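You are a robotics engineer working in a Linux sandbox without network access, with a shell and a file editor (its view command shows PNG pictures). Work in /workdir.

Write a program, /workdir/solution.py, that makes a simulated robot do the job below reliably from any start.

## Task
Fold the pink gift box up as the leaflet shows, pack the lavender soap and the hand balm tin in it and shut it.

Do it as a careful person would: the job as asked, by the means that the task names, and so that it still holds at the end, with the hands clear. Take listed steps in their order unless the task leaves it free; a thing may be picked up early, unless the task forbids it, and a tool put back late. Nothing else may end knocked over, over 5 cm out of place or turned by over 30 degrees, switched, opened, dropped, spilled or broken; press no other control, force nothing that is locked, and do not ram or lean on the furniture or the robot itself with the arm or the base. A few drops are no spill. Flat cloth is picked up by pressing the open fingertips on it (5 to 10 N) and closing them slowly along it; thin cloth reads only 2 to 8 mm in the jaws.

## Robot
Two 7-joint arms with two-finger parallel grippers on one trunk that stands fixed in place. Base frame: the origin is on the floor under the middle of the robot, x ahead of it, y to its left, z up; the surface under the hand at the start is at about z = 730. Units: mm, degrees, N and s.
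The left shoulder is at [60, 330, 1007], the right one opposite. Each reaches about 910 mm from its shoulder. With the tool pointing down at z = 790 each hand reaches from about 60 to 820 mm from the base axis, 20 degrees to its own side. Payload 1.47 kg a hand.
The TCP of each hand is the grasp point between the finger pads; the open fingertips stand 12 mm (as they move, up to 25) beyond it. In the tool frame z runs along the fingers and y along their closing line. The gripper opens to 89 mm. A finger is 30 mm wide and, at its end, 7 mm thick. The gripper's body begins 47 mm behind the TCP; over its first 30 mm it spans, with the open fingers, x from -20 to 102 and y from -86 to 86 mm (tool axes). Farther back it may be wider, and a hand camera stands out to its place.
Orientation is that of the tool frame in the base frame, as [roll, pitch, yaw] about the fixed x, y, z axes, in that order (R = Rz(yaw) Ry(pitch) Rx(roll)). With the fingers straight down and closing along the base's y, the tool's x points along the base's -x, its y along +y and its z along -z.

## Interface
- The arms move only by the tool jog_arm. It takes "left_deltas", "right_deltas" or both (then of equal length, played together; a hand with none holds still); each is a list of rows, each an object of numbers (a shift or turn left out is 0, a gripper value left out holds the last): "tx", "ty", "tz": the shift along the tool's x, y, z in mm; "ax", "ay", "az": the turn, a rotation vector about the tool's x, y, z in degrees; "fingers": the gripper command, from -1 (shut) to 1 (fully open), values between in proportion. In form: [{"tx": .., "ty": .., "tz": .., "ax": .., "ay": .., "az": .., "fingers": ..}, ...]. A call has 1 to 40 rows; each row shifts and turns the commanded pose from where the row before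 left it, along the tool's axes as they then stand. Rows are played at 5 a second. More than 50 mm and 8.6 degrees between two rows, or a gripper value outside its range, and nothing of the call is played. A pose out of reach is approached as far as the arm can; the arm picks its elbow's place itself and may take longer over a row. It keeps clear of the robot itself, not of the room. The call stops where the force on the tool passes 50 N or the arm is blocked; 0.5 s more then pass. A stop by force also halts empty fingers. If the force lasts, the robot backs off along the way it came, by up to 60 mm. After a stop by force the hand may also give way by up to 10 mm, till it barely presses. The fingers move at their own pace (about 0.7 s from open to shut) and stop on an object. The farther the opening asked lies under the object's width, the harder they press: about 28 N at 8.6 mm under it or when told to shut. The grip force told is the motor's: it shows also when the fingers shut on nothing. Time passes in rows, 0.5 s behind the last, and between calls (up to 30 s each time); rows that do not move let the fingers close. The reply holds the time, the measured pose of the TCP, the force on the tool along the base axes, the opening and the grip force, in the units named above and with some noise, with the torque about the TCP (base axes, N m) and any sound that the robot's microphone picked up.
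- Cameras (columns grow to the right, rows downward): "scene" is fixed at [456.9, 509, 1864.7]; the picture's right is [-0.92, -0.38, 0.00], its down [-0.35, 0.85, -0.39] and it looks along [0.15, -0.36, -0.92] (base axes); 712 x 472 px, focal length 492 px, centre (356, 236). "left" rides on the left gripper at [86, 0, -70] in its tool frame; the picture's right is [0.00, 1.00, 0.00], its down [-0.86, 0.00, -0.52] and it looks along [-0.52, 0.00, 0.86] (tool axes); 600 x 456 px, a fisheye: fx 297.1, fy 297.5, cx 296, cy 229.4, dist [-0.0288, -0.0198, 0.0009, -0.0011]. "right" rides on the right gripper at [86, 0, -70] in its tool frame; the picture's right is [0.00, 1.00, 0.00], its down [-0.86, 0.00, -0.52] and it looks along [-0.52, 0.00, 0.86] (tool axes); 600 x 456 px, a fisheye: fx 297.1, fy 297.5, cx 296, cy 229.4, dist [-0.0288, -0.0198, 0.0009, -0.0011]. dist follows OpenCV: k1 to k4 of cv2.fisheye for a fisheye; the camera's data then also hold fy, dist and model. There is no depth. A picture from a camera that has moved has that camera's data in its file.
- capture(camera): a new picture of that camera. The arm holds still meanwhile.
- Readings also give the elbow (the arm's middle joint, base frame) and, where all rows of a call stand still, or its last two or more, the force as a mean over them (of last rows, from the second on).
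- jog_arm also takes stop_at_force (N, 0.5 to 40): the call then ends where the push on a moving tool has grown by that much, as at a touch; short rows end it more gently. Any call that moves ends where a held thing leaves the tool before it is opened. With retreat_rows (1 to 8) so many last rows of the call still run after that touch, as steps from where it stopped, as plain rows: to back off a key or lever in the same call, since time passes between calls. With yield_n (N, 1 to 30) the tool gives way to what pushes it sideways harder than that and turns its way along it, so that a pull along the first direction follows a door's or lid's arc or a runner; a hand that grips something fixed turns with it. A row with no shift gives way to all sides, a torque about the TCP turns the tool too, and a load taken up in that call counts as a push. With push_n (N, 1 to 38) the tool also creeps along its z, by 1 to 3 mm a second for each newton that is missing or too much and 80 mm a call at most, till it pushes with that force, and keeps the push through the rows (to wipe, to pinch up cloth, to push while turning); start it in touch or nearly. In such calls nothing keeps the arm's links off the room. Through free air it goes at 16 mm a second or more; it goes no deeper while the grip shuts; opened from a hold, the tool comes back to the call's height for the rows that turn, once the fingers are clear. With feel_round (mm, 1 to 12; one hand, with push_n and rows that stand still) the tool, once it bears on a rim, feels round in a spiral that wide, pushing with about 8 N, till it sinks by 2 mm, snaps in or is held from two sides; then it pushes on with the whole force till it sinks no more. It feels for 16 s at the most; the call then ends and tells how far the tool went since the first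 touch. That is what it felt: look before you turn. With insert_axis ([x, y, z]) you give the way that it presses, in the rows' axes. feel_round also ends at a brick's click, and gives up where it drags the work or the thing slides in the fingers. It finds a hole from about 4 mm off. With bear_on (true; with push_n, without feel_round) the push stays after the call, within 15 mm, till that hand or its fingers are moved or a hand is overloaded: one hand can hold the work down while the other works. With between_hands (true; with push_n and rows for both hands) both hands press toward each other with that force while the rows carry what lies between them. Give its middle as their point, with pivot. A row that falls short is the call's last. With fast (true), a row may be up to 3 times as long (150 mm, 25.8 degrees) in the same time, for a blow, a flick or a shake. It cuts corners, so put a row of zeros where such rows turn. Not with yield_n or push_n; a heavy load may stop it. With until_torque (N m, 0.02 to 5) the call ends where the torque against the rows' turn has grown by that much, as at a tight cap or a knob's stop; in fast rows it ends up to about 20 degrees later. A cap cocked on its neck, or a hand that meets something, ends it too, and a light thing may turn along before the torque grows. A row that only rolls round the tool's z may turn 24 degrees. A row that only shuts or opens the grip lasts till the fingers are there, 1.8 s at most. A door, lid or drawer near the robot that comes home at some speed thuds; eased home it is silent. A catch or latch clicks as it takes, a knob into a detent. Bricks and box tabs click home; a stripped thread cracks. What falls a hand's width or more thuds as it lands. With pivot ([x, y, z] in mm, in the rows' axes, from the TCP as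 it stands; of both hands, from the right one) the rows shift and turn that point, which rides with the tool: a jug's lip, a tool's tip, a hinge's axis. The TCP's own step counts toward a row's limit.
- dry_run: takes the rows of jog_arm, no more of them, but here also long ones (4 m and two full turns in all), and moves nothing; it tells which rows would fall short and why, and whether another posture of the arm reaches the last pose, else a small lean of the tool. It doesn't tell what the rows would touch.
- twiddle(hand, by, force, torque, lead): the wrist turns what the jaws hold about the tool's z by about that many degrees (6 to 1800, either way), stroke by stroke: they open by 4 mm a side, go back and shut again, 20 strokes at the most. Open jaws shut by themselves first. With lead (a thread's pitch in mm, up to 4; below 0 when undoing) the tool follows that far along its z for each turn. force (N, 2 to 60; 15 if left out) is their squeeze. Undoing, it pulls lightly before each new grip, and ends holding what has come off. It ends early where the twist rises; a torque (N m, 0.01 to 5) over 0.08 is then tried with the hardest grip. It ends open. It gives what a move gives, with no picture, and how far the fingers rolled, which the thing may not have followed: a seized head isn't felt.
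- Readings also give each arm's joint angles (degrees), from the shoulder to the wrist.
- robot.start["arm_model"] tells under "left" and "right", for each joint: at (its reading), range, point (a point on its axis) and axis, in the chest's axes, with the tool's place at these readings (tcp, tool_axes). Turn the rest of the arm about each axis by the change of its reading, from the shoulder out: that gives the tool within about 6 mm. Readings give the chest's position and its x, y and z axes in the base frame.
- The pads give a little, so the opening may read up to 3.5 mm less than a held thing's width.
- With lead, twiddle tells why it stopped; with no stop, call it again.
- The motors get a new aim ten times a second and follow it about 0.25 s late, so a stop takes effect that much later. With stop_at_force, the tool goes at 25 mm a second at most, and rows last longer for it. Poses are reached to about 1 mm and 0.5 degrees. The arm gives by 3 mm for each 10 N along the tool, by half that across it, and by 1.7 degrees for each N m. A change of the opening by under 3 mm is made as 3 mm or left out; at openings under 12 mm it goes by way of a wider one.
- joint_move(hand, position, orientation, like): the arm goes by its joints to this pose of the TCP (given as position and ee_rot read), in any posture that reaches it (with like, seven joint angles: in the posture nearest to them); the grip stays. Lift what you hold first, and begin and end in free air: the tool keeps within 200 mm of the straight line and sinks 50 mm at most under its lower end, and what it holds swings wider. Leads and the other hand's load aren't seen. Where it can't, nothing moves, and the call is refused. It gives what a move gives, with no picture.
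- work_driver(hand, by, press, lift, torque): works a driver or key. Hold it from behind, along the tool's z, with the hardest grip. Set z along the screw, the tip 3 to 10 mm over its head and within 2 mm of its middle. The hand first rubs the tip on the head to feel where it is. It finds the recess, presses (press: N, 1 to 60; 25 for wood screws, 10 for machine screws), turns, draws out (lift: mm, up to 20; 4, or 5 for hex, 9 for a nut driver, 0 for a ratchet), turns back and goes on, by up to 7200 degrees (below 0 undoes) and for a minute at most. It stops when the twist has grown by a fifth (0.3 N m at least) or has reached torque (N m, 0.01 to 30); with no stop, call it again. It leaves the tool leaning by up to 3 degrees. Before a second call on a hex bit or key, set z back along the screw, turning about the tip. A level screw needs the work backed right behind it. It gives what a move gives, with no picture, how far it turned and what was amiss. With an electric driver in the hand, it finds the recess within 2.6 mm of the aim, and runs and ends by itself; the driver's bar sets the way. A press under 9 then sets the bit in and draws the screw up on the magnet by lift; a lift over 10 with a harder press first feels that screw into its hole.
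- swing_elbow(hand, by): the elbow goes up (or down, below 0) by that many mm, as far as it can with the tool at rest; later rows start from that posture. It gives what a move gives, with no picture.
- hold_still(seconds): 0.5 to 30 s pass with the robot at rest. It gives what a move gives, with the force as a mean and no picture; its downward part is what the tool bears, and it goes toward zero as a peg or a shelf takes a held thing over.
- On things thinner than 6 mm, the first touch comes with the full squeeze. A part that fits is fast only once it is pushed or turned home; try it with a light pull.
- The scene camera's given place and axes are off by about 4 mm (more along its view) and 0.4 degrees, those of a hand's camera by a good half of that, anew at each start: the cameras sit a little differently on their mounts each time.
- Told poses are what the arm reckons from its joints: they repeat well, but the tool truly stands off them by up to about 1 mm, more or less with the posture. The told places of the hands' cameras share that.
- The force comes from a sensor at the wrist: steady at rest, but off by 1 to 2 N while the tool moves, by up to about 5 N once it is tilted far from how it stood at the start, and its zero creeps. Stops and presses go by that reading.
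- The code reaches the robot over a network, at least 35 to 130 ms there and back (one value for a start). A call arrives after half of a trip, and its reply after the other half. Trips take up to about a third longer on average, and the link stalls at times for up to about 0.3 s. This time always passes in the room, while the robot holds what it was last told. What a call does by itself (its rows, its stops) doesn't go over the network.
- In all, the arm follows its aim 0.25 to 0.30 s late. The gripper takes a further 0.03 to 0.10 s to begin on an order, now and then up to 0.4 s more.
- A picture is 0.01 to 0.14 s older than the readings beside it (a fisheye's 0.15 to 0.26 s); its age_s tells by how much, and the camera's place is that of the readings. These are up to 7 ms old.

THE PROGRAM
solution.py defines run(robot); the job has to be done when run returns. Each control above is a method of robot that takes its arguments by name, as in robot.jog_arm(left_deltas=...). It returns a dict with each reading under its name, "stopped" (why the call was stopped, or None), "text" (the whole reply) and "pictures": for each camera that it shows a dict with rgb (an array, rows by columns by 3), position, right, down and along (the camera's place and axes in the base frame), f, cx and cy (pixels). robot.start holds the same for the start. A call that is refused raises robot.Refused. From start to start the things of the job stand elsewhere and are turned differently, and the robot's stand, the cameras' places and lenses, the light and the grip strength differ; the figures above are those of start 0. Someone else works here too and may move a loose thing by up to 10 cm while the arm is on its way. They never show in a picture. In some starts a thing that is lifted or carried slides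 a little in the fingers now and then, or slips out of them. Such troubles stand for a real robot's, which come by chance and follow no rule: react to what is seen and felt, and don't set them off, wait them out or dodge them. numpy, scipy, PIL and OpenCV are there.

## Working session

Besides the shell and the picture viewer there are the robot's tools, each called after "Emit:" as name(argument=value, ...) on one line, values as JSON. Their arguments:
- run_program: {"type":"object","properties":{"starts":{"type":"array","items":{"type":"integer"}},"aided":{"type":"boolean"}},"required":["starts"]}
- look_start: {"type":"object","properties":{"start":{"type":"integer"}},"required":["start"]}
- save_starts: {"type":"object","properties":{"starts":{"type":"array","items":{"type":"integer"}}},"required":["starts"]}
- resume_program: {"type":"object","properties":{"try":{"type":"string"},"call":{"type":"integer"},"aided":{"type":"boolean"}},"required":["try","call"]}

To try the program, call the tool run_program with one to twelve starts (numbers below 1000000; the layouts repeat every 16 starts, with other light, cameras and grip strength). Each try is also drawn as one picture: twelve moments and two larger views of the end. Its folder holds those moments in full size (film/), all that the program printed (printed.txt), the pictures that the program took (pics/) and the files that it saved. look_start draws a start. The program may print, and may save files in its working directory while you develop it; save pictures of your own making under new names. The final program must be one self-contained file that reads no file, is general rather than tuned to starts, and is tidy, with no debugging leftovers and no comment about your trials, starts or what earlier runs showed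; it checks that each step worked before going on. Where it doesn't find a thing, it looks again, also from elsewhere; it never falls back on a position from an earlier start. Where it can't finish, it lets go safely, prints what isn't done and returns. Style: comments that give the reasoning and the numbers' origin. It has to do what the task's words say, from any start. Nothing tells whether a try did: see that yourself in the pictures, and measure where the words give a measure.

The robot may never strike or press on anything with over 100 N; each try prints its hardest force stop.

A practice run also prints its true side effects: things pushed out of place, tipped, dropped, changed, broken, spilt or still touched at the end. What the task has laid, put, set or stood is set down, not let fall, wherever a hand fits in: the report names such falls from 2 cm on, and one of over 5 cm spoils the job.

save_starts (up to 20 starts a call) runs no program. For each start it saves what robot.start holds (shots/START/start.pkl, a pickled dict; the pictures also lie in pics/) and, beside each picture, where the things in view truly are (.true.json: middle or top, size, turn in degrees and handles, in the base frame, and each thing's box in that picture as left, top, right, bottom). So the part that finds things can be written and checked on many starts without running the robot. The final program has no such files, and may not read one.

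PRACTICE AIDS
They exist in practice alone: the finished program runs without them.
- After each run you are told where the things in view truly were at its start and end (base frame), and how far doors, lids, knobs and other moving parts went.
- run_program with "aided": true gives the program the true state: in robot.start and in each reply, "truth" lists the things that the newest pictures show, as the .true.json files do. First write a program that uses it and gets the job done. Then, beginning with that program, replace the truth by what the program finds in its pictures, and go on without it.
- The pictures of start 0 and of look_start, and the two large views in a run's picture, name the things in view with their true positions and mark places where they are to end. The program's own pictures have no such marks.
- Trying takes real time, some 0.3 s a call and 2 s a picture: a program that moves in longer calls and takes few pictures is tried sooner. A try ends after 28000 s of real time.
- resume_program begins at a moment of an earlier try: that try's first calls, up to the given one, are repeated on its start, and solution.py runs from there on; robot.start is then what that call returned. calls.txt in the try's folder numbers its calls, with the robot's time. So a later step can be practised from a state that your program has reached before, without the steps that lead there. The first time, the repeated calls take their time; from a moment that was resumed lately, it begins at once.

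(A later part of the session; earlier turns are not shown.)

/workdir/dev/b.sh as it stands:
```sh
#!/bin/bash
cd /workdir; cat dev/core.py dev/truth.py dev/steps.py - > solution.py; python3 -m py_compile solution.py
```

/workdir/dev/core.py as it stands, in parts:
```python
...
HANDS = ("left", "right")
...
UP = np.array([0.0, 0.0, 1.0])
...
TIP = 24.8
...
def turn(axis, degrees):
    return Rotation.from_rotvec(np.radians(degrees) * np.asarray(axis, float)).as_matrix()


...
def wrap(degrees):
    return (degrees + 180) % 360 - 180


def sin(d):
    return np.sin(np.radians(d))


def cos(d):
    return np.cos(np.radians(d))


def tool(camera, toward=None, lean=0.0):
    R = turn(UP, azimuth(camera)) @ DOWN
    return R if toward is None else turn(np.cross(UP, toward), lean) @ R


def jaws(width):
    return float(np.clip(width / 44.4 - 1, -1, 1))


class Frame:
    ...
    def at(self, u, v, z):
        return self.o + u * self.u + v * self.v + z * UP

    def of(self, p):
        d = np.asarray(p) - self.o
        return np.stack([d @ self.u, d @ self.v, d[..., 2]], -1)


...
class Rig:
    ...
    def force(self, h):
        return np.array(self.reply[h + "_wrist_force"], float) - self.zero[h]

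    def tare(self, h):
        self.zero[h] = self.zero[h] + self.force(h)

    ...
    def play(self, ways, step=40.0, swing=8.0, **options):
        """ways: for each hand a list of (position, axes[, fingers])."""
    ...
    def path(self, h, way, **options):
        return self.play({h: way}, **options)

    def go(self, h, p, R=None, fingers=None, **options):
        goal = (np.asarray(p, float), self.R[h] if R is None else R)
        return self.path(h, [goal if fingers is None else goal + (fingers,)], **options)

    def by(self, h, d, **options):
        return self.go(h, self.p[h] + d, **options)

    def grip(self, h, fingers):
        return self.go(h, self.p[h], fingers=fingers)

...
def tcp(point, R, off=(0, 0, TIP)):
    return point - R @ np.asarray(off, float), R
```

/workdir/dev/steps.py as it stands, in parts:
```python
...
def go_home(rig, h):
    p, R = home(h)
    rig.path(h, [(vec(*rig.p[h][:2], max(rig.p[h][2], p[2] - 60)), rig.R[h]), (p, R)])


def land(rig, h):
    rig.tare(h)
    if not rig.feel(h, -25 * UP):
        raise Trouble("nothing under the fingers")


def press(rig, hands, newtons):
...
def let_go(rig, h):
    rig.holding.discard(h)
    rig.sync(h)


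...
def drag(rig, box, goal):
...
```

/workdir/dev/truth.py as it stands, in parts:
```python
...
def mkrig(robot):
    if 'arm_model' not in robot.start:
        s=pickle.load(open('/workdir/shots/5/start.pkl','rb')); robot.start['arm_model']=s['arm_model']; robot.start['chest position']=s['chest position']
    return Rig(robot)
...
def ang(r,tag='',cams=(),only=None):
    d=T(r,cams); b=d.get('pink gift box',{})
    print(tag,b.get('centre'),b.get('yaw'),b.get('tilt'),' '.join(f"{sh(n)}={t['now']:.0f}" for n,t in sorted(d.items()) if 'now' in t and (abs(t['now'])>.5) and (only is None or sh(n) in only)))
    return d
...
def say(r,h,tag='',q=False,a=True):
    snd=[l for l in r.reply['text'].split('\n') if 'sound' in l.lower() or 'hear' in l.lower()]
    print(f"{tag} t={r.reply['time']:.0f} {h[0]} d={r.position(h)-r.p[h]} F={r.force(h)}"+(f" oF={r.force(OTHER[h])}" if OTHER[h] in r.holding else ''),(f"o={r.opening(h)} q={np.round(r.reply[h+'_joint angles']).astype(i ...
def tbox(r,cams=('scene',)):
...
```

Emit:
resume_program(try="014_start5", call=11, aided=true)

```text
start 5: the program ran to its end; ended at 76 s after 43 calls; force stops 0; side effects: gift box is still touched; gift box back is still touched; picture: runs/017_start5/film.png
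truly, at the start (base frame, mm): pink gift box middle [568.0, 11.0, 731.0], turned -86.0 degrees; lavender soap middle [601.0, 408.0, 739.0], turned 7.0 degrees; pink gift box inside top [572.0, 11.0, 732.0], turned -86.0 degrees; hand balm tin middle [562.0, -248.0, 739.0], turned -109.0 degrees; pink gift box right front ear middle [496.0, -100.0, 731.0], turned to -0.0 degrees (shut 90.0, open 0.0); pink gift box right inner wall middle [581.0, -172.0, 731.0], turned to -0.0 degrees (shut 90.0, open 0.0); pink gift box right wall top middle [579.0, -139.0, 731.0], turned to -0.0 degrees (shut 90.0, open 0.0); pink gift box right outer wall middle [577.0, -106.0, 731.0], turned to -0.0 degrees (shut 90.0, open 0.0); pink gift box front wall middle [487.0, 5.0, 731.0], turned to 0.0 degrees (shut 90.0, open 0.0); pink gift box right back ear middle [656.0, -89.0, 731.0], turned to 0.0 degrees (shut 90.0, open 0.0); pink gift box left front ear middle [481.0, 111.0, 731.0], turned to -0.0 degrees (shut 90.0, open 0.0); pink gift box back wall middle [650.0, 16.0, 731.0], turned to -0.0 degrees (shut 90.0, open 0.0); pink gift box right lid wing middle [739.0, -78.0, 731.0], turned to 0.0 degrees (shut 90.0, open 0.0); pink gift box left outer wall middle [560.0, 128.0, 731.0], turned to -0.0 degrees (shut 90.0, open 0.0)
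truly, at the end (base frame, mm): pink gift box middle [573.0, -53.0, 731.0], turned -7.0 degrees; lavender soap middle [601.0, 408.0, 739.0], turned 7.0 degrees; pink gift box inside top [573.0, -49.0, 732.0], turned -7.0 degrees; hand balm tin middle [499.0, -480.0, 739.0], turned -109.0 degrees; pink gift box back wall middle [583.0, 29.0, 731.0], turned to 0.0 degrees (shut 90.0, open 0.0); pink gift box left back ear middle [478.0, 40.0, 731.0], turned to 0.0 degrees (shut 90.0, open 0.0); pink gift box front wall middle [563.0, -134.0, 731.0], turned to -0.0 degrees (shut 90.0, open 0.0); pink gift box left outer wall middle [457.0, -38.0, 731.0], turned to 0.0 degrees (shut 90.0, open 0.0); pink gift box left front ear middle [458.0, -119.0, 731.0], turned to 0.0 degrees (shut 90.0, open 0.0); pink gift box lid middle [593.0, 109.0, 731.0], turned to -0.0 degrees (shut 90.0, open 0.0); pink gift box left wall top middle [424.0, -34.0, 731.0], turned to 0.0 degrees (shut 90.0, open 0.0); pink gift box left lid wing middle [493.0, 122.0, 731.0], turned to 0.1 degrees (shut 90.0, open 0.0); pink gift box right back ear middle [688.0, 14.0, 731.0], turned to 0.1 degrees (shut 90.0, open 0.0); pink gift box right front ear middle [668.0, -145.0, 731.0], turned to 0.0 degrees (shut 90.0, open 0.0); pink gift box right outer wall middle [689.0, -67.0, 731.0], turned to 0.0 degrees (shut 90.0, open 0.0); pink gift box left inner wall middle [391.0, -30.0, 731.0], turned to -0.0 degrees (shut 90.0, open 0.0)
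truly, parts that move: pink gift box right front ear turns from 90 (shut) to 0 (open) degrees: -0 at the start, -0 to -0 on the way, 0 at the end; pink gift box right inner wall turns from 90 (shut) to 0 (open) degrees: -0 at the start, -0 to -0 on the way, 0 at the end; pink gift box right wall top turns from 90 (shut) to 0 (open) degrees: -0 at the start, -0 to -0 on the way, 0 at the end; pink gift box right outer wall turns from 90 (shut) to 0 (open) degrees: -0 at the start, -0 to -0 on the way, 0 at the end; pink gift box front wall turns from 90 (shut) to 0 (open) degrees: 0 at the start, 0 to 0 on the way, -0 at the end; pink gift box right back ear turns from 90 (shut) to 0 (open) degrees: 0 at the start, 0 to 0.1 on the way, 0.1 at the end; pink gift box left front ear turns from 90 (shut) to 0 (open) degrees: -0 at the start, -0 to -0 on the way, 0 at the end; pink gift box back wall turns from 90 (shut) to 0 (open) degrees: -0 at the start, -0 to -0 on the way, 0 at the end
{'left': (82, 55), 'right': (-85, -55)}
pressed t=34 r d=[2.3 1.1 6.2] F=[-0.8 -0.2  9.3] oF=[ 0.3 -0.9  9.4]    [569.0, 11.0, 731.0] -86.0  
dragged t=39 r d=[ 0.1 -0.6  6. ] F=[-5.  -1.8 10.6] oF=[3.7 1.8 9.9] o=0.0 q=[-2, 45, 26, 94, -25, 47, -9]   [573.0, -52.0, 731.0] -7.0  
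[571.5 -51.9 730. ] 82.80114051631308
[-121.1   30.5   -0.9]
hold t=61 l d=[ 6.2 -3.9 18.8] F=[-2.4  0.9 27.5] o=0.0 q=[31, 39, -9, 106, 71, 47, -40]   [573.0, -53.0, 731.0] -7.0  
down t=62 r d=[-0.3  0.   0.7] F=[0.5 0.1 1.1] oF=[-2.3  0.9 27.7]    [573.0, -53.0, 731.0] -7.0  
in t=62 r d=[-0.5 -0.7  0.8] F=[ 0.2 -1.2  2.2] oF=[-1.9  1.  27.5]    [573.0, -53.0, 731.0] -7.0  
in t=63 r d=[-0.7 -0.3  1.3] F=[-0.1 -2.2  4.2] oF=[-2.1  1.  27.4]    [573.0, -53.0, 731.0] -7.0  
in t=64 r d=[-0.6 -0.8  2.4] F=[-0.3 -2.7  4.7] oF=[-1.9  0.6 27.4]    [573.0, -53.0, 731.0] -7.0  
in t=65 r d=[-0.6 -0.9  2.5] F=[-0.3 -2.6  4.6] oF=[-1.9  0.7 27.4]    [573.0, -53.0, 731.0] -7.0  
in t=66 r d=[-0.3 -1.1  2.5] F=[-0.3 -2.8  4.9] oF=[-2.   0.7 27.8]    [573.0, -53.0, 731.0] -7.0  
in t=66 r d=[ 0.2 -1.   2.5] F=[-1.  -3.   6.5] oF=[-1.8  0.7 27.3]    [573.0, -53.0, 731.0] -7.0  
in t=67 r d=[ 0.3 -1.5  2.6] F=[-0.1 -3.6  6.3] oF=[-2.1  0.7 27.6]    [573.0, -53.0, 731.0] -7.0  
in t=68 r d=[ 0.3 -1.1  2.6] F=[-0.1 -3.1  6.6] oF=[-2.2  1.1 27.6]    [573.0, -53.0, 731.0] -7.0  
in t=69 r d=[ 0.3 -1.2  2.8] F=[-0.1 -3.1  6.2] oF=[-2.   0.7 27.5]    [573.0, -53.0, 731.0] -7.0  
in t=70 r d=[ 0.4 -1.3  2.7] F=[-0.7 -4.1  6.9] oF=[-2.1  0.8 27.4]    [573.0, -53.0, 731.0] -7.0  
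[-107.4   29.9    1.1]
a10 t=71 r d=[-0.7 -0.   0.6] F=[0.1 0.2 0.4] oF=[-2.1  0.7 27.5]    [573.0, -53.0, 731.0] -7.0  
a20 t=72 r d=[-0.6  0.7  0.7] F=[0.  0.2 0.3] oF=[-2.4  0.8 27.6]    [573.0, -53.0, 731.0] -7.0  
a30 t=73 r d=[-0.5  0.8  0.2] F=[0.2 0.1 0.2] oF=[-2.3  0.7 27.9]    [573.0, -53.0, 731.0] -7.0  
a40 t=74 r d=[-0.9  0.7  0.4] F=[ 0.2 -0.1  0.3] oF=[-1.9  0.6 27.5]    [573.0, -53.0, 731.0] -7.0  
a50 t=75 r d=[-0.9  0.1  0.4] F=[0.3 0.  0.3] oF=[-1.8  0.7 27.4]    [573.0, -53.0, 731.0] -7.0  
off t=76 r d=[-0.7 -0.1  0.3] F=[ 0.3 -0.3  0.3] oF=[-1.2  0.5 26.9]    [573.0, -53.0, 731.0] -7.0
```

```bash
cd /workdir; for r in 005 006 007 008; do echo "== $r"; sed -n '/^def run/,$p' runs/${r}_start5/solution.py | cut -c1-220; done | head -90; cut -c1-150 runs/007_start5/printed.txt | head -40; cat runs/017_start5/calls.txt | sed -n '22,36p'
```

```text
== 005
def run(robot):
    a=Arms(robot); B=Box((568.3,11),4.0); L,R_='left','right'
    a.grip(L,-1); a.grip(R_,-1)
    RL=B.R@rx(-35)@rz(-90)@D
    a.go(L,tcp(B.P(20,55,150),RL),RL); a.say(L)
    a.go(L,tcp(B.P(20,55,15),RL),RL)
    a.by(L,V(0,0,-15),step=2,stop_at_force=2); a.by(L,V(0,0,-5)); a.still(); a.say(L,'hold')
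    RR=B.R@rz(90)@D
    a.go(R_,tcp(B.P(-125,-45,120),RR),RR); a.say(R_)
    a.go(R_,tcp(B.P(-125,-45,6),RR),RR)
    a.by(R_,V(0,0,-15),step=1,stop_at_force=1.5); a.say(R_,'table')
    a.by(R_,V(0,0,.2)); 
    a.by(R_,B.R@V(15,0,0),step=1,stop_at_force=3); a.still(); a.say(R_,'edge'); print(B.inv(a.mp(R_)))
    p0=a.p[R_].copy()
    a.by(R_,B.R@V(1,0,0)); a.still(); a.say(R_,'edge+1')
    a.ang('',['scene'])
    for th in [2,5,10,15,20,30,40,50,60]:
        t=np.radians(th)
        a.go(R_,p0+B.R@V(1+61*(1-np.cos(t)),0,61*np.sin(t)),step=3); a.say(R_,str(th)); a.ang()
    robot.capture(camera='left')
    p=a.p[R_].copy()
    a.by(R_,B.R@V(-35,0,0),step=10); a.still(1); a.say(R_,'back'); a.ang('',['scene'])
== 006
def run(robot):
    a=Arms(robot); B=Box((568.3,11),4.0); L,R_='left','right'
    a.grip(L,-1); a.grip(R_,-1)
    RL=B.R@rx(-35)@rz(180)@D
    RR=B.R@rz(90)@D
    jm(a,R_,V(450,-200,950),RR)
    jm(a,L,V(550,200,950),RL)
    a.go(L,tcp(B.P(20,55,15),RL),RL)
    a.by(L,V(0,0,-15),step=2,stop_at_force=2); a.by(L,V(0,0,-5)); a.still(); a.say(L,'hold')
    a.go(R_,tcp(B.P(-125,-45,120),RR),RR); a.say(R_)
    a.go(R_,tcp(B.P(-125,-45,6),RR),RR)
    a.by(R_,V(0,0,-15),step=1,stop_at_force=1.5); a.say(R_,'table')
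    a.by(R_,V(0,0,.2)); 
    a.by(R_,B.R@V(15,0,0),step=1,stop_at_force=3); a.still(); a.say(R_,'edge'); print(B.inv(a.mp(R_)))
    p0=a.p[R_].copy()
    a.by(R_,B.R@V(1,0,0)); a.still(); a.say(R_,'edge+1')
    a.ang('',['scene'])
    for th in [2,5,10,20,30,45,60]:
        t=np.radians(th)
        a.go(R_,p0+B.R@V(1+61*(1-np.cos(t)),0,61*np.sin(t)),step=3); a.say(R_,str(th)); a.ang()
    robot.capture(camera='left')
    p=a.p[R_].copy()
    a.by(R_,B.R@V(-35,0,0),step=10); a.still(1); a.say(R_,'back'); a.ang('',['scene'])
== 007
def run(robot):
    a=Arms(robot); B=Box((568.3,11),4.0); L,R_='left','right'
    a.grip(L,-1); a.grip(R_,-1)
    RL=B.R@rx(-35)@rz(180)@D
    RR=B.R@rz(90)@D
    jm(a,R_,V(450,-200,950),RR)
    jm(a,L,V(550,200,950),RL)
    a.go(L,tcp(B.P(20,55,15),RL),RL)
    a.by(L,V(0,0,-15),step=2,stop_at_force=2); a.by(L,V(-1.5,0,-9)); a.still(); a.say(L,'hold')
    a.go(R_,tcp(B.P(-125,-45,120),RR),RR)
    a.go(R_,tcp(B.P(-123,-45,6),RR),RR)
    a.by(R_,V(0,0,-15),step=1,stop_at_force=1.5)
    a.by(R_,V(0,0,.2)); 
    for i in range(12):
        a.by(R_,B.R@V(1,0,0)); print(B.inv(a.mp(R_)),a.F(R_),a.F(L),a.mp(L))
        if a.F(R_)[0]<-5: break
    a.still(3); print(B.inv(a.mp(R_)),a.F(R_),a.F(L),a.mp(L))
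    p0=a.p[R_].copy()
    a.ang('',['scene'])
    def fw(): return [t['now'] for t in a.last['truth'] if 'front wall' in t['name']]
    for th in [2,5,10,20,30,45,60]:
        t=np.radians(th)
        a.go(R_,p0+B.R@V(61*(1-np.cos(t)),0,61*np.sin(t)),step=3); print(th,B.inv(a.mp(R_)),a.F(R_),fw())
    robot.capture(camera='left')
    p=a.p[R_].copy()
    a.by(R_,B.R@V(-35,0,0),step=10); a.still(1); a.say(R_,'back'); a.ang('',['scene'])
== 008
def run(robot):
    a=Arms(robot); B=Box((568.3,11),4.0); L,R_='left','right'
    a.grip(L,0); a.grip(R_,-1)
    RL=B.R@rx(-30)@rz(90)@D
    RR=B.R@rz(90)@D
    jm(a,R_,V(450,-200,950),RR)
    jm(a,L,V(550,200,950),RL)
    a.go(L,tcp(B.P(10,30,15),RL),RL)
    a.by(L,V(0,0,-15),step=2,stop_at_force=2)
    try:
        a.last=robot.jog_arm(left_deltas=[{}]*5,push_n=20,bear_on=True,insert_axis=list(RL.T@V(0,0,-1)))
    except robot.Refused as e:
        print(e); a.last=robot.jog_arm(left_deltas=[{}]*5,push_n=20,bear_on=True)
    a.say(L,'hold')
    a.go(R_,tcp(B.P(-125,-45,120),RR),RR)
jm [ 16. -10.   2. 131.   0.  59. 104.] 0.0 t=8.3 r p=[ 450.  -199.9  950. ] d=[0. 0. 0.] F=[ 0.  -0.1 -0.1] o=0.0 q=[17, -10, 1, 131, 0, 59, 104]  
jm [ 13.   6. -12. 118.  43.  60. -18.] 0.0 t=12.0 l p=[549.9 199.9 950.1] d=[0. 0. 0.] F=[-0.6 -0.4  0.2] o=0.0 q=[7, 6, -6, 118, 42, 60, -17]  
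hold t=17.8 l p=[583.7  82.  753. ] d=[1.5 0.1 7.5] F=[-3.2  1.7 12.9] o=0.0 q=[17, 36, 0, 110, 62, 37, -30]  
[-122.1  -45.    24. ] [-0.1 -0.1 -0.2] [-1.2  0.4  2.8] [583.8  81.9 754. ]
[-120.9  -45.2   24.2] [ 0.  -0.2 -0.2] [-1.2  0.3  2.7] [583.8  81.9 754. ]
[-120.   -45.3   24.1] [-0.1 -0.2 -0.1] [-1.4  0.6  2.8] [583.8  81.9 754. ]
[-119.1  -45.7   24.2] [-0.1 -0.1 -0.2] [-1.3  0.4  2.7] [583.8  81.9 754. ]
[-118.1  -45.2   24.2] [-1.1 -0.7  0.3] [-0.6  0.4  2.6] [584.1  82.  754. ]
[-117.7  -45.2   23.9] [-1.1 -0.5 -0.2] [0.1 0.4 2.6] [584.3  82.1 754.1]
[-116.8  -45.5   24. ] [-1.4 -0.4  0. ] [0.6 0.2 2.8] [584.3  82.4 754.3]
[-116.   -45.2   24. ] [-1.9 -1.4  0. ] [0.8 0.6 2.9] [584.4  82.5 754.3]
[-115.1  -45.1   24. ] [-1.9 -1.6  0.2] [1.1 0.5 2.6] [584.4  82.6 754.3]
[-113.9  -45.    24. ] [-2.4 -1.9  0.6] [1.  0.5 2.6] [584.3  82.6 754.3]
[-112.3  -45.1   24.1] [-2.  -1.4 -0.1] [1.1 0.5 2.5] [584.3  82.7 754.3]
[-111.9  -45.4   24.1] [-1.7 -0.6 -0.3] [1.  0.7 2.9] [584.3  82.6 754.3]
[-111.9  -45.4   24.1] [-1.6 -1.1 -0.3] [0.8 0.7 3.1] [584.3  82.6 754.3]
 [574.0, 12.0, 731.0] -84.0 0 bw=-0 fw=0 lbe=0 lfe=0 liw=-0 llw=0 low=0 lwt=-0 lid=0 rfe=0 row=-0 rwt=0
2 [-110.9  -45.4   25.4] [-0.3  0.5  1.2] [0.0]
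5 [-111.7  -45.    29.1] [ 0.  -0.1 -0.1] [0.0]
10 [-110.4  -45.2   34.2] [ 0.1 -0.1 -0.2] [0.0]
20 [-107.3  -44.8   44.8] [ 0.1 -0.2 -0.2] [0.0]
30 [-102.7  -45.2   54.5] [ 0.1  0.  -0.1] [0.0]
45 [-93.6 -45.1  66.4] [ 0.   0.  -0.1] [0.0]
60 [-81.2 -45.1  75.9] [ 0.   0.  -0.1] [0.0]
back t=51.9 r p=[455.7 -42.2 806.3] d=[-0.2  0.6 -0.6] F=[0. 0. 0.] o=0.0 q=[27, 18, 10, 124, -5, 39, 126]  
 [574.0, 12.0, 731.0] -84.0 0 bw=-0 fw=0 lbe=0 lfe=0 liw=-0 llw=0 low=0 lwt=-0 lid=0 rfe=0 row=0 rwt=0
22 39.1 s jog_arm
23 41.0 s jog_arm
24 44.3 s jog_arm
25 47.5 s jog_arm
26 47.5 s capture
27 50.6 s jog_arm
28 52.5 s jog_arm
29 54.6 s jog_arm
30 55.5 s jog_arm
31 56.3 s jog_arm
32 57.1 s jog_arm
33 57.9 s jog_arm
34 58.6 s jog_arm
35 59.4 s jog_arm
36 60.2 s jog_arm
```

```bash
cd /workdir; for r in 009 010; do echo "== $r"; sed -n '/^def run/,$p' runs/${r}_start5/solution.py | cut -c1-240 | tail -22; cut -c1-130 runs/${r}_start5/printed.txt | head -34; done
```

```text
== 009
def run(robot):
    a=Arms(robot); B=Box((568.3,11),4.0); L,R_='left','right'
    a.grip(L,-.3); a.grip(R_,-1)
    RL=B.R@rx(-30)@rz(90)@D
    RR=B.R@rz(90)@D
    jm(a,R_,V(450,-200,950),RR)
    jm(a,L,V(550,200,950),RL)
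    a.go(L,tcp(B.P(22,30,15),RL),RL)
    hold(a,L,28,(3,0,0))
    a.go(R_,tcp(B.P(-125,-35,120),RR),RR)
    a.go(R_,tcp(B.P(-121,-35,6),RR),RR)
    a.by(R_,V(0,0,-15),step=1,stop_at_force=1.5)
    a.by(R_,B.R@V(10,0,0),step=1,stop_at_force=2); 
    a.ang('',['scene'])
    ax=list(RR.T@B.R@V(1,0,0))
    def rep(t): print(t,B.inv(a.mp(R_)),a.F(R_),a.F(L),now(a,'front wall'),a.last['stopped'])
    a.last=robot.jog_arm(right_deltas=[{}]*3,push_n=9,insert_axis=ax); a.sync(R_); rep('pushed')
    th=np.radians(np.arange(0,41,2.5)); pts=[a.p[R_]+B.R@V(61*(1-np.cos(t)),0,61*np.sin(t)) for t in th]
    a.path(R_,[(p,RR) for p in pts[1:]],push_n=9,insert_axis=ax); rep('lifted')
    robot.capture(camera='left')
    a.by(R_,B.R@V(-30,0,0),step=10); a.still(1); rep('back'); a.ang('',['scene'])
jm [ 16. -10.   2. 131.   0.  59. 104.] 0.0 t=8.1 r p=[ 450.3 -200.3  949.6] d=[0. 0. 0.] F=[ 0.   0.  -0.1] o=0.0 q=[20, -10, -2,
jm [  11.    5.   -8.  118.   37.   59. -103.] 0.0 t=13.4 l p=[549.8 200.1 950.1] d=[0. 0. 0.] F=[-0.3 -0.3  0.1] o=30.8 q=[6, 5, 
hold t=18.9 l p=[589.4  54.6 760. ] d=[ 1.8 -0.3 -0.9] F=[-8.6  4.5 24.8] o=32.9 q=[18, 36, 4, 107, 50, 34, -107]  
hold t=20.0 l p=[589.1  54.7 760. ] d=[ 1.5 -0.2 -0.9] F=[-5.3  1.6 27.5] o=32.5 q=[18, 36, 4, 107, 50, 33, -107]  
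hold t=21.2 l p=[588.5  54.6 760.1] d=[ 0.9 -0.3 -0.8] F=[-4.7  1.2 28.3] o=32.5 q=[18, 36, 4, 108, 50, 33, -108]  
 [570.0, 10.0, 731.0] -86.0 0 bw=0 fw=0 lbe=0 lfe=0 liw=-0 llw=0 low=0 lwt=-0 lid=-0 rbe=0 rfe=0 row=0
pushed [-116.9  -34.1   24. ] [-7.7 -1.5  3.2] [-4.5  0.9 27.7] 0.0 None
lifted [-78.7 -34.9  63.6] [ 0.   0.1 -0.2] [-2.   1.1 26.8] 4.1 None
back [-108.6  -34.8   63.1] [ 0.  -0.2 -0.3] [-2.1  1.2 26.9] 4.1 None
 [573.0, 11.0, 731.0] -85.0 0 bw=0 fw=4 lbe=0 lfe=0 liw=-0 llw=0 low=0 lwt=-0 lid=-0 rbe=0 rfe=0 row=0
== 010
    def tip(th,dep=7):
        t=np.radians(th)
        if th<=90: return V(-51-61*np.cos(t)-6,-35,max(.6,61*np.sin(t)-dep))
        return V(-51-50*np.cos(t)-1.5*np.sin(t)-6,-35,50*np.sin(t)-1.5*np.cos(t))
    G=lambda q:(tcp(B.P(*q),RR),RR)
    a.path(R_,[G((-125,-35,40)),G((-125,-35,.6))],step=10)
    a.by(R_,B.R@V(10,0,0),step=1,stop_at_force=2); rep('edge')
    ax=list(RR.T@B.R@V(1,0,0))
    a.last=robot.jog_arm(right_deltas=[{}]*3,push_n=5,insert_axis=ax); a.sync(R_); rep('pushed')
    for th0 in(4,14,24,34):
        th=np.radians(np.arange(th0,th0+10.1,2.5)); pts=[a.p[R_]+B.R@V(61*(np.cos(th[0])-np.cos(t)),0,61*(np.sin(t)-np.sin(th[0]))) for t in th]
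        a.path(R_,[(p,RR) for p in pts[1:]],push_n=5,insert_axis=ax); rep('lifted')
    a.by(R_,B.R@V(-25,0,0),step=10); a.still(1); rep('back')
    B=boxpose(a)
    for top in(60,90,110,130,150):
        t0=now(a,'front wall')
        q=tip(t0)
        a.path(R_,[G(q+V(-8,0,5)),G(q+V(-8,0,-8 if t0<60 else 0))],step=10)
        ths=np.linspace(t0,top,int((top-t0)/4)+2)
        a.path(R_,[G(tip(t,15 if t0<60 else 11)) for t in ths]); a.still(1); rep(f'at {top}')
        a.path(R_,[G(tip(t,11)+V(-3,0,0)) for t in np.linspace(top,top-55,8)]); rep('  rel'); a.still(3); rep('  +3s')
    a.still(30); rep('+30')
edge [-119.4  -34.9   25.9] [-0.3 -0.2  0. ] 3.8 stopped in row 9 (right hand): the force on the tool changed by as much as was as
pushed [-118.6  -35.    24.7] [-3.79, -0.74, 0.33] 2.8 None
lifted [-117.4  -35.1   35.5] [-5.1 -1.2 -0.1] 12.7 None
lifted [-113.9  -35.1   45. ] [-3.4 -0.7 -0.5] 22.9 None
lifted [-108.6  -35.1   54.8] [-2.8 -0.7 -0.6] 34.4 None
lifted [-101.1  -35.1   64.1] [-2.4 -1.  -0.1] 45.5 None
back [-125.9  -35.    64.3] [0.04, -0.17, -0.04] 18.0 None
at 60 [-90.3 -34.7  67.3] [-11.84, -5.15, 12.95] 52.2 None
  rel [-120.   -35.2   25.2] [0.3 0.2 0.8] 6.6 None
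  +3s [-120.3  -35.    25.6] [-0.1, 0.06, 0.01] 18.1 None
at 90 [-56.5 -35.5  70.7] [-1.28, -0.6, -0.5] 93.4 None
  rel [-109.6  -34.6   48.7] [ 0.   0.  -0.1] 48.5 None
  +3s [-109.7  -34.9   48.4] [-0.17, -0.03, -0.06] 48.5 None
at 110 [-44.3 -34.8  73.1] [-8.95, -2.1, 3.61] 102.1 None
  rel [-94.4 -34.9  64.1] [-0.4 -0.2  0.1] 100.5 None
  +3s [-94.5 -35.4  64. ] [0.03, -0.2, 0.05] 100.5 None
at 130 [-26.8 -33.6  68.1] [-6.11, -1.45, 8.36] 117.3 None
  rel [-75.4 -35.4  73.6] [ 0.  -0.2  0.3] 117.0 None
  +3s [-75.2 -35.7  73.3] [-0.1, -0.06, 0.25] 117.0 None
at 150 [-15.4 -33.   60. ] [-10.98, -2.9, 15.43] 128.5 None
  rel [-57.  -35.   75.1] [-0.2 -0.1  0.2] 128.4 None
  +3s [-56.7 -35.3  75. ] [-0.26, -0.1, 0.05] 128.4 None
+30 [-56.8 -35.3  75. ] [-0.28, -0.18, 0.1] 128.3 None
```

```bash
cd /workdir
cat >> dev/steps.py <<'E'


def corner(point, R, facing):
    """Pose that puts the shut fingertips' edge on the side `facing` at `point`."""
    return tcp(point, R, (0, 6 * np.sign(R[:, 1] @ facing), TIP))


def wall_pose(box, end, v, camera, angle, radius, lean):
    out = end * box.u
    point = box.at(end * 51, v, 0.8) + radius * (cos(angle) * out + sin(angle) * UP) + 0.8 * (sin(angle) * out - cos(angle) * UP)
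    return corner(point, tool(camera, out, lean), -out)


def fold_front(rig, box):
    A, B = "left", "right"
    RA = tool(box.u, box.v, 40)
    pose = lambda *a: wall_pose(box, -1, -35, -box.v, *a)
    start = pose(-9, 85, 45)
    rig.play({A: [tcp(box.at(35, 40, 100), RA), tcp(box.at(35, 40, 15), RA)], B: [(start[0] + 120 * UP, start[1]), (start[0] + 50 * UP, start[1])]})
    land(rig, A)
    press(rig, [A], 15); say(rig,A,'hold',q=True)
    rig.tare(B)
    rig.path(B, [start, pose(-14, 55, 45)], step=15); say(rig,B,'under',q=True)
    for a in list(range(0,140,20))+[135,142,148,152,155,158]:
        a0=a-10 if a<=120 else a
        f=lambda a: pose(a, np.interp(a, (40, 100), (54, 45)), np.interp(a, (90, 150), (45, 28)))
        rig.path(B, [f(a0),f(a)], step=8); say(rig,B,f'a{a}')
        if a>=135 and rig.force(B)[2]>7: break
    rig.path(B, [f(b) for b in range(a,65,-8)]); rig.by(B,-20*box.u); say(rig,B,'off',q=True)
    let_go(rig,A); rig.by(A,30*UP)
E
dev/b.sh <<'E'
EDGE=395
def run(robot):
    r=mkrig(robot); A,B='left','right'
    box=tbox(r); goal=Frame(EDGE+72,0,0)
    drag(r,box,goal)
    for h in HANDS: go_home(r,h)
    box=tbox(r); print(box.o,box.yaw)
    fold_front(r,box)
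    for h in HANDS: go_home(r,h)
    ang(r,'end',['scene'])
E
```

```text
(no output)
```

Emit:
resume_program(try="014_start5", call=11, aided=true)

```text
start 5: the program ran to its end; ended at 80 s after 40 calls; force stops 0; side effects: none; picture: runs/018_start5/film.png
truly, at the start (base frame, mm): pink gift box middle [568.0, 11.0, 731.0], turned -86.0 degrees; lavender soap middle [601.0, 408.0, 739.0], turned 7.0 degrees; pink gift box inside top [572.0, 11.0, 732.0], turned -86.0 degrees; hand balm tin middle [562.0, -248.0, 739.0], turned -109.0 degrees; pink gift box right front ear middle [496.0, -100.0, 731.0], turned to -0.0 degrees (shut 90.0, open 0.0); pink gift box right inner wall middle [581.0, -172.0, 731.0], turned to -0.0 degrees (shut 90.0, open 0.0); pink gift box right wall top middle [579.0, -139.0, 731.0], turned to -0.0 degrees (shut 90.0, open 0.0); pink gift box right outer wall middle [577.0, -106.0, 731.0], turned to -0.0 degrees (shut 90.0, open 0.0); pink gift box front wall middle [487.0, 5.0, 731.0], turned to 0.0 degrees (shut 90.0, open 0.0); pink gift box right back ear middle [656.0, -89.0, 731.0], turned to 0.0 degrees (shut 90.0, open 0.0); pink gift box left front ear middle [481.0, 111.0, 731.0], turned to -0.0 degrees (shut 90.0, open 0.0); pink gift box back wall middle [650.0, 16.0, 731.0], turned to -0.0 degrees (shut 90.0, open 0.0); pink gift box right lid wing middle [739.0, -78.0, 731.0], turned to 0.0 degrees (shut 90.0, open 0.0); pink gift box left outer wall middle [560.0, 128.0, 731.0], turned to -0.0 degrees (shut 90.0, open 0.0)
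truly, at the end (base frame, mm): pink gift box middle [480.0, 2.0, 731.0], turned -89.0 degrees; lavender soap middle [601.0, 408.0, 739.0], turned 7.0 degrees; pink gift box inside top [484.0, 2.0, 732.0], turned -89.0 degrees; hand balm tin middle [499.0, -480.0, 739.0], turned -109.0 degrees; pink gift box left inner wall middle [476.0, 185.0, 731.0], turned to 0.0 degrees (shut 90.0, open 0.0); pink gift box right inner wall middle [485.0, -181.0, 731.0], turned to 0.0 degrees (shut 90.0, open 0.0); pink gift box left wall top middle [477.0, 152.0, 731.0], turned to -0.0 degrees (shut 90.0, open 0.0); pink gift box left front ear middle [419.0, 106.0, 760.0], turned to -9.8 degrees (shut 90.0, open 0.0); pink gift box right wall top middle [484.0, -148.0, 731.0], turned to -0.0 degrees (shut 90.0, open 0.0); pink gift box right front ear middle [424.0, -105.0, 760.0], turned to -9.8 degrees (shut 90.0, open 0.0); pink gift box left outer wall middle [478.0, 119.0, 731.0], turned to 0.0 degrees (shut 90.0, open 0.0); pink gift box right outer wall middle [483.0, -115.0, 731.0], turned to 0.0 degrees (shut 90.0, open 0.0); pink gift box left back ear middle [558.0, 110.0, 731.0], turned to 0.0 degrees (shut 90.0, open 0.0); pink gift box right back ear middle [563.0, -102.0, 731.0], turned to 0.0 degrees (shut 90.0, open 0.0); pink gift box left lid wing middle [641.0, 106.0, 731.0], turned to 0.0 degrees (shut 90.0, open 0.0); pink gift box front wall middle [425.0, 1.0, 761.0], turned to 82.4 degrees (shut 90.0, open 0.0)
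truly, parts that move: pink gift box right front ear turns from 90 (shut) to 0 (open) degrees: -0 at the start, -26.6 to -0 on the way, -9.8 at the end; pink gift box right inner wall turns from 90 (shut) to 0 (open) degrees: -0 at the start, -0 to 0.1 on the way, 0 at the end; pink gift box right wall top turns from 90 (shut) to 0 (open) degrees: -0 at the start, -0.1 to -0 on the way, -0 at the end; pink gift box right outer wall turns from 90 (shut) to 0 (open) degrees: -0 at the start, -0 to -0 on the way, 0 at the end; pink gift box front wall turns from 90 (shut) to 0 (open) degrees: 0 at the start, 0 to 149.8 on the way, 82.4 at the end; pink gift box right back ear turns from 90 (shut) to 0 (open) degrees: 0 at the start, 0 to 0 on the way, 0 at the end; pink gift box left front ear turns from 90 (shut) to 0 (open) degrees: -0 at the start, -26.6 to -0 on the way, -9.8 at the end; pink gift box back wall turns from 90 (shut) to 0 (open) degrees: -0 at the start, -0 to 1.3 on the way, -0 at the end
{'left': (0, 180), 'right': (0, -180)}
pressed t=31 r d=[2.  0.2 6.5] F=[-0.6  0.   8.9] oF=[-1.2  0.6  9.8]    [569.0, 11.0, 731.0] -86.0  
dragged t=34 r d=[4.5 0.4 6.6] F=[ 4.2 -0.6  9.3] oF=[3.9 1.6 8.8] o=0.0 q=[16, 17, 4, 136, -3, 26, 24]   [484.0, 2.0, 731.0] -89.0  
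[481.   2. 730.] 0.750669358974375
hold t=51 l d=[ 2.1 -0.8  8. ] F=[-1.3 -0.2 14.1] o=0.0 q=[13, 30, 9, 121, 72, 35, -43]   [481.0, 2.0, 731.0] -89.0  
under t=53 r d=[-1.5 -0.3  0.4] F=[-1.9 -1.  -0.7] oF=[-1.1 -0.1 13.9] o=0.0 q=[-52, -53, 128, 154, 22, -15, 158]   [481.0, 2.0, 731.0] -89.0  fw=4
a0 t=54 r d=[-0.8 -0.3  0.3] F=[-0.6 -0.5 -1.7] oF=[-0.8  0.  14. ]    [481.0, 1.0, 731.0] -89.0  fw=13
a20 t=56 r d=[-0.9 -0.7  0.1] F=[-1.  -1.2 -1.7] oF=[-1.   0.1 14.4]    [482.0, 1.0, 732.0] -89.0 1 bw=1 fw=27
a40 t=57 r d=[-1.2 -0.3  0. ] F=[-0.9 -0.1 -1.9] oF=[-0.9 -0.1 14.1]    [482.0, 1.0, 732.0] -89.0 1 bw=1 fw=43
a60 t=59 r d=[-0.9 -0.1  0. ] F=[-1.4 -1.  -1.2] oF=[-0.7 -0.2 13.7]    [482.0, 1.0, 731.0] -89.0  fw=63
a80 t=60 r d=[-1.1 -0.1  0.6] F=[-1.8  0.   0.1] oF=[-0.4 -0.8 13.4]    [482.0, 1.0, 731.0] -89.0  fw=79
a100 t=61 r d=[-1.4  0.1  0.5] F=[-1.5 -0.3  0.7] oF=[-1.1 -0.2 13.9]    [482.0, 1.0, 731.0] -89.0  fw=96
a120 t=63 r d=[-1.7 -0.3  0.3] F=[-2.  -0.6  1. ] oF=[-0.8  0.  13.8]    [482.0, 1.0, 731.0] -89.0  fw=116
a135 t=64 r d=[-1.2 -0.7  0.4] F=[-1.9 -1.3  0.6] oF=[-0.2 -0.8 13. ]    [482.0, 1.0, 731.0] -89.0  fw=132
a142 t=65 r d=[-1.5 -0.6  0.8] F=[-2.3 -1.2  2.4] oF=[-1.1  0.3 14.4]    [482.0, 1.0, 731.0] -89.0  fw=139 lfe=-2 rfe=-2
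a148 t=66 r d=[-1.7 -0.1  1.7] F=[-3.4 -1.4  4.4] oF=[-0.3 -0.3 13.5]    [482.0, 1.0, 731.0] -89.0  fw=144 lfe=-10 rfe=-10
a152 t=67 r d=[-2.1 -0.2  2.5] F=[-4.2 -1.7  6.5] oF=[-0.2 -0.4 13.4]    [482.0, 1.0, 731.0] -89.0  fw=146 lfe=-18 rfe=-18
a155 t=68 r d=[-1.9 -0.1  2.8] F=[-5.6 -2.4  7.6] oF=[-0.2 -0.3 13.5]    [482.0, 1.0, 731.0] -89.0  fw=150 lfe=-27 rfe=-27
off t=72 r d=[-0.6 -0.4  0.4] F=[-0.5 -0.1  0.3] oF=[ 0.2 -0.7 12.6] o=0.0 q=[-44, -46, 114, 156, 23, -8, 148]   [482.0, 1.0, 731.0] -89.0  fw=82 lfe=-10 rfe=-10
end [480.0, 2.0, 731.0] -89.0 0 fw=82 lfe=-10 rfe=-10
```

```bash
cd /workdir; tail -5 runs/018_start5/calls.txt; cat >> dev/steps.py <<'E'


def take_front(rig, h, box, v, camera, toward=None, lean=0.0):
    R = turn(box.v, -3) @ tool(camera, toward, lean)
    p, R = tcp(box.at(-53, v, 34), R)
    rig.path(h, [(p - 110 * R[:, 2], R, jaws(40)), (p, R)])
    rig.grip(h, -1.0); say(rig,h,'gripped',q=True)
    rig.holding.add(h)


def carry(rig, h, box, goal):
    spin, local, R = wrap(goal.yaw - box.yaw), box.of(rig.p[h]), rig.R[h]
    way = [Frame(*(box.o + t * (goal.o - box.o))[:2], box.yaw + t * spin) for t in np.linspace(0, 1, 13)]
    rig.path(h, [(f.at(*local) + 1.5 * UP, turn(UP, f.yaw - box.yaw) @ R) for f in way] + [(goal.at(*local), turn(UP, spin) @ R)], step=15, swing=5)


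def roll(rig, h, box, side, angle):
    """Tips the box about the base's edge opposite `side`."""
    pivot, T = box.at(0, -86 * side, 0), turn(box.u, side * angle)
    rig.go(h, pivot + T @ (rig.p[h] - pivot), T @ rig.R[h], step=8, swing=3)


def release(rig, h, width=30):
    rig.grip(h, jaws(width))
    rig.holding.discard(h)
    rig.go(h, rig.p[h] - 70 * rig.R[h][:, 2])


def fold_back(rig, box):
    A, B = "left", "right"
    pose = lambda *a: wall_pose(box, 1, 35, -box.v, *a)
    start = pose(3, 240, 46)
    rig.path(A, [(start[0] + 100 * UP, start[1], -1.0), start])
    roll(rig, B, box, 1, 13); say(rig,B,'rolled'); rig.robot.capture(camera='scene')
    rig.tare(A)
    rig.path(A, [pose(3.3, 211, 46), pose(8, 211, 52)], step=10); say(rig,A,'under',q=True)
    roll(rig, B, box, 1, -13); say(rig,B,'unrolled')
    release(rig, B)
    RB = tool(box.u, box.v, 30)
    rig.path(B, [tcp(box.at(-40, 160, 110), RB) + (-1.0,), tcp(box.at(0, 160, 15), RB)])
    land(rig, B)
    press(rig, [B], 15); say(rig,B,'hold',q=True)
    f=lambda a: pose(a, np.interp(a, (8, 40, 55, 68, 80, 90), (211, 203, 180, 135, 80, 48)), np.interp(a, (8, 20, 70, 95, 150), (52, 58, 58, 48, 28)))
    a0=8
    for a in [20,30,40,50,60,70,80,90,110,135,142,148,152,155,158]:
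        rig.path(A, [f(b) for b in np.linspace(a0,a,int((a-a0)/4)+2)[1:]], step=15); say(rig,A,f'a{a}'); a0=a
        if a in(40,80,155): rig.robot.capture(camera='scene')
        if a>=135 and rig.force(A)[2]>8: break
    rig.path(A, [pose(b,48,np.interp(b,(70,95,150),(55,48,28))) for b in range(a,65,-8)]); rig.by(A,50*box.u); say(rig,A,'off',q=True)
    let_go(rig,B); rig.by(B,30*UP)
E
dev/b.sh <<'E'
EDGE=395
def run(robot):
    r=mkrig(robot); A,B='left','right'
    box=tbox(r); goal=Frame(EDGE+180,-60,90)
    take_front(r,B,box,-40,-box.v)
    carry(r,B,box,goal); say(r,B,'carried',q=True)
    box=tbox(r); print(box.o,box.yaw)
    fold_back(r,goal)
    for h in HANDS: go_home(r,h)
    ang(r,'end',['scene'])
E
```

```text
47 71.6 s jog_arm
48 72.5 s jog_arm
49 75.5 s jog_arm
50 79.6 s jog_arm
51 79.7 s capture
```

Emit:
resume_program(try="018_start5", call=50, aided=true)

```text
start 5: the program ran to its end; ended at 140 s after 42 calls; force stops 0; side effects: none; picture: runs/019_start5/film.png
truly, at the start (base frame, mm): pink gift box middle [568.0, 11.0, 731.0], turned -86.0 degrees; lavender soap middle [601.0, 408.0, 739.0], turned 7.0 degrees; pink gift box inside top [572.0, 11.0, 732.0], turned -86.0 degrees; hand balm tin middle [562.0, -248.0, 739.0], turned -109.0 degrees; pink gift box right front ear middle [496.0, -100.0, 731.0], turned to -0.0 degrees (shut 90.0, open 0.0); pink gift box right inner wall middle [581.0, -172.0, 731.0], turned to -0.0 degrees (shut 90.0, open 0.0); pink gift box right wall top middle [579.0, -139.0, 731.0], turned to -0.0 degrees (shut 90.0, open 0.0); pink gift box right outer wall middle [577.0, -106.0, 731.0], turned to -0.0 degrees (shut 90.0, open 0.0); pink gift box front wall middle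 [487.0, 5.0, 731.0], turned to 0.0 degrees (shut 90.0, open 0.0); pink gift box right back ear middle [656.0, -89.0, 731.0], turned to 0.0 degrees (shut 90.0, open 0.0); pink gift box left front ear middle [481.0, 111.0, 731.0], turned to -0.0 degrees (shut 90.0, open 0.0); pink gift box back wall middle [650.0, 16.0, 731.0], turned to -0.0 degrees (shut 90.0, open 0.0); pink gift box right lid wing middle [739.0, -78.0, 731.0], turned to 0.0 degrees (shut 90.0, open 0.0); pink gift box left outer wall middle [560.0, 128.0, 731.0], turned to -0.0 degrees (shut 90.0, open 0.0)
truly, at the end (base frame, mm): pink gift box middle [576.0, -73.0, 731.0], turned 0.0 degrees; lavender soap middle [601.0, 408.0, 739.0], turned 7.0 degrees; pink gift box inside top [576.0, -69.0, 732.0], turned 0.0 degrees; hand balm tin middle [499.0, -480.0, 739.0], turned -109.0 degrees; pink gift box left front ear middle [471.0, -132.0, 760.0], turned to -9.8 degrees (shut 90.0, open 0.0); pink gift box front wall middle [576.0, -128.0, 761.0], turned to 82.1 degrees (shut 90.0, open 0.0); pink gift box tuck flap middle [576.0, 168.0, 731.0], turned to 0.7 degrees (shut 90.0, open 0.0); pink gift box left lid wing middle [475.0, 91.0, 731.0], turned to 0.0 degrees (shut 90.0, open 0.0); pink gift box left outer wall middle [459.0, -73.0, 731.0], turned to -0.0 degrees (shut 90.0, open 0.0); pink gift box left wall top middle [426.0, -73.0, 731.0], turned to -0.1 degrees (shut 90.0, open 0.0); pink gift box left inner wall middle [393.0, -73.0, 731.0], turned to 0.1 degrees (shut 90.0, open 0.0); pink gift box lid middle [576.0, 90.0, 731.0], turned to 0.0 degrees (shut 90.0, open 0.0); pink gift box right front ear middle [682.0, -131.0, 760.0], turned to -9.2 degrees (shut 90.0, open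 0.0); pink gift box left back ear middle [470.0, 7.0, 731.0], turned to 0.0 degrees (shut 90.0, open 0.0); pink gift box right lid wing middle [676.0, 91.0, 731.0], turned to 1.1 degrees (shut 90.0, open 0.0); pink gift box back wall middle [576.0, 9.0, 731.0], turned to -0.0 degrees (shut 90.0, open 0.0)
truly, parts that move: pink gift box right front ear turns from 90 (shut) to 0 (open) degrees: -0 at the start, -26.6 to -0 on the way, -9.2 at the end; pink gift box right inner wall turns from 90 (shut) to 0 (open) degrees: -0 at the start, -0 to 2 on the way, 1.2 at the end; pink gift box right wall top turns from 90 (shut) to 0 (open) degrees: -0 at the start, -0.1 to 2.5 on the way, 1.1 at the end; pink gift box right outer wall turns from 90 (shut) to 0 (open) degrees: -0 at the start, -0 to 7.4 on the way, -0 at the end; pink gift box front wall turns from 90 (shut) to 0 (open) degrees: 0 at the start, 0 to 149.8 on the way, 82.1 at the end; pink gift box right back ear turns from 90 (shut) to 0 (open) degrees: 0 at the start, 0 to 3.8 on the way, 1.2 at the end; pink gift box left front ear turns from 90 (shut) to 0 (open) degrees: -0 at the start, -26.6 to -0 on the way, -9.8 at the end; pink gift box back wall turns from 90 (shut) to 0 (open) degrees: -0 at the start, -0 to 2.1 on the way, -0 at the end
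12 bw=1 fw=88 lfe=-10 lid=1 rbe=2 rfe=-11 riw=2 row=7 rwt=2
unrolled t=98 r d=[-0.4  0.3  0.5] F=[0.2 0.7 1.4]    [576.0, -61.0, 736.0] 0.0 6 bw=2 fw=93 lfe=-10 lid=2 rbe=1 rfe=-9 riw=1 row=1 rwt=1
hold t=108 r d=[1.4 1.3 6.1] F=[-0.9 -1.  14. ] o=0.0 q=[-10, 24, 51, 142, -100, 35, 37]   [577.0, -72.0, 731.0] 0.0  fw=82 lfe=-10 rbe=1 rlw=1 tf=1
a20 t=110 l d=[-0.2  0.3  0.9] F=[-0.2  0.  -0.3] oF=[-0.9 -0.9 13.4]    [577.0, -72.0, 731.0] 0.0  fw=82 lfe=-10 rbe=1 rlw=1 tf=1
a30 t=111 l d=[-0.3 -0.1  1. ] F=[-0.1  0.2 -0.3] oF=[-1.6 -1.8 15.1]    [577.0, -72.0, 731.0] 0.0  fw=82 lfe=-10 rbe=1 rlw=1 tf=1
a40 t=112 l d=[-0.8 -0.1  0.3] F=[ 0.   0.2 -0.2] oF=[-0.8 -0.8 13.9]    [577.0, -72.0, 731.0] 0.0  fw=82 lfe=-10 rbe=1 rlw=1 tf=1
a50 t=114 l d=[-1.1 -0.2  0.3] F=[-0.3  0.2 -0.1] oF=[-0.8 -0.7 13.6]    [577.0, -72.0, 731.0] 0.0  fw=82 lfe=-10 rbe=1 rlw=1 tf=1
a60 t=115 l d=[-1.  -0.1 -0. ] F=[-0.1  0.3 -0.1] oF=[-0.7 -0.9 13.7]    [577.0, -72.0, 731.0] 0.0  fw=82 lfe=-10 rbe=1 rlw=1 tf=1
a70 t=116 l d=[-0.7  0.4  0.9] F=[-0.5  0.1  0. ] oF=[-0.7 -0.8 13.6]    [577.0, -72.0, 731.0] 0.0  fw=82 lfe=-10 rbe=1 rlw=1 tf=1
a80 t=118 l d=[0.  0.1 0.4] F=[-0.2  0.3 -0.1] oF=[-1.2 -1.4 14.4]    [577.0, -72.0, 731.0] 0.0  fw=82 lfe=-10 rbe=1 rlw=1 tf=1
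a90 t=119 l d=[0.2 0.4 0.4] F=[0.1 0.2 0. ] oF=[-0.6 -0.5 13.7]    [577.0, -72.0, 731.0] 0.0  fw=82 lfe=-10 rbe=1 rlw=1 tf=1
a110 t=121 l d=[0.1 0.4 0.5] F=[ 0.1  0.2 -0.1] oF=[-0.9 -1.  14. ]    [577.0, -72.0, 731.0] 0.0  fw=82 lfe=-10 rbe=1 rlw=1
a135 t=123 l d=[-0.4 -0.1  0.6] F=[-0.2  0.3  0. ] oF=[-1.  -1.2 14.2]    [577.0, -72.0, 731.0] 0.0  fw=82 lfe=-10 rbe=1 rfe=-9
a142 t=124 l d=[-0.5  0.2  1.2] F=[ 0.   0.8 -0.1] oF=[-0.8 -0.9 13.7]    [577.0, -72.0, 731.0] 0.0  fw=82 lfe=-10 rbe=1 rfe=-9
a148 t=125 l d=[0.  0.3 0.6] F=[ 0.2  0.5 -0.1] oF=[-0.8 -0.9 14. ]    [577.0, -72.0, 731.0] 0.0  fw=82 lfe=-10 rbe=1 rfe=-9
a152 t=126 l d=[-0.7 -0.3  0.6] F=[0.3 0.1 0. ] oF=[-1.  -1.3 14. ]    [577.0, -72.0, 731.0] 0.0  fw=82 lfe=-10 rbe=1 rfe=-9
a155 t=127 l d=[-1.  -0.1  0.7] F=[ 0.   0.3 -0.1] oF=[-0.8 -1.1 13.9]    [577.0, -72.0, 731.0] 0.0  fw=82 lfe=-10 rbe=1 rfe=-9
a158 t=128 l d=[-0.4 -0.1  0.7] F=[ 0.   0.5 -0.3] oF=[-0.8 -1.2 13.8]    [577.0, -72.0, 731.0] 0.0  fw=82 lfe=-10 rbe=1 rfe=-9
off t=132 l d=[-0.7 -0.1  1. ] F=[0.1 0.2 0. ] oF=[-1.6 -1.9 15. ] o=0.0 q=[3, 32, 9, 118, 75, 52, -52]   [577.0, -72.0, 731.0] 0.0  fw=82 lfe=-10 rbe=1 rlw=1 tf=1
end [576.0, -73.0, 731.0] 0.0 0 fw=82 lfe=-10 rfe=-9 rlw=1 tf=1
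```

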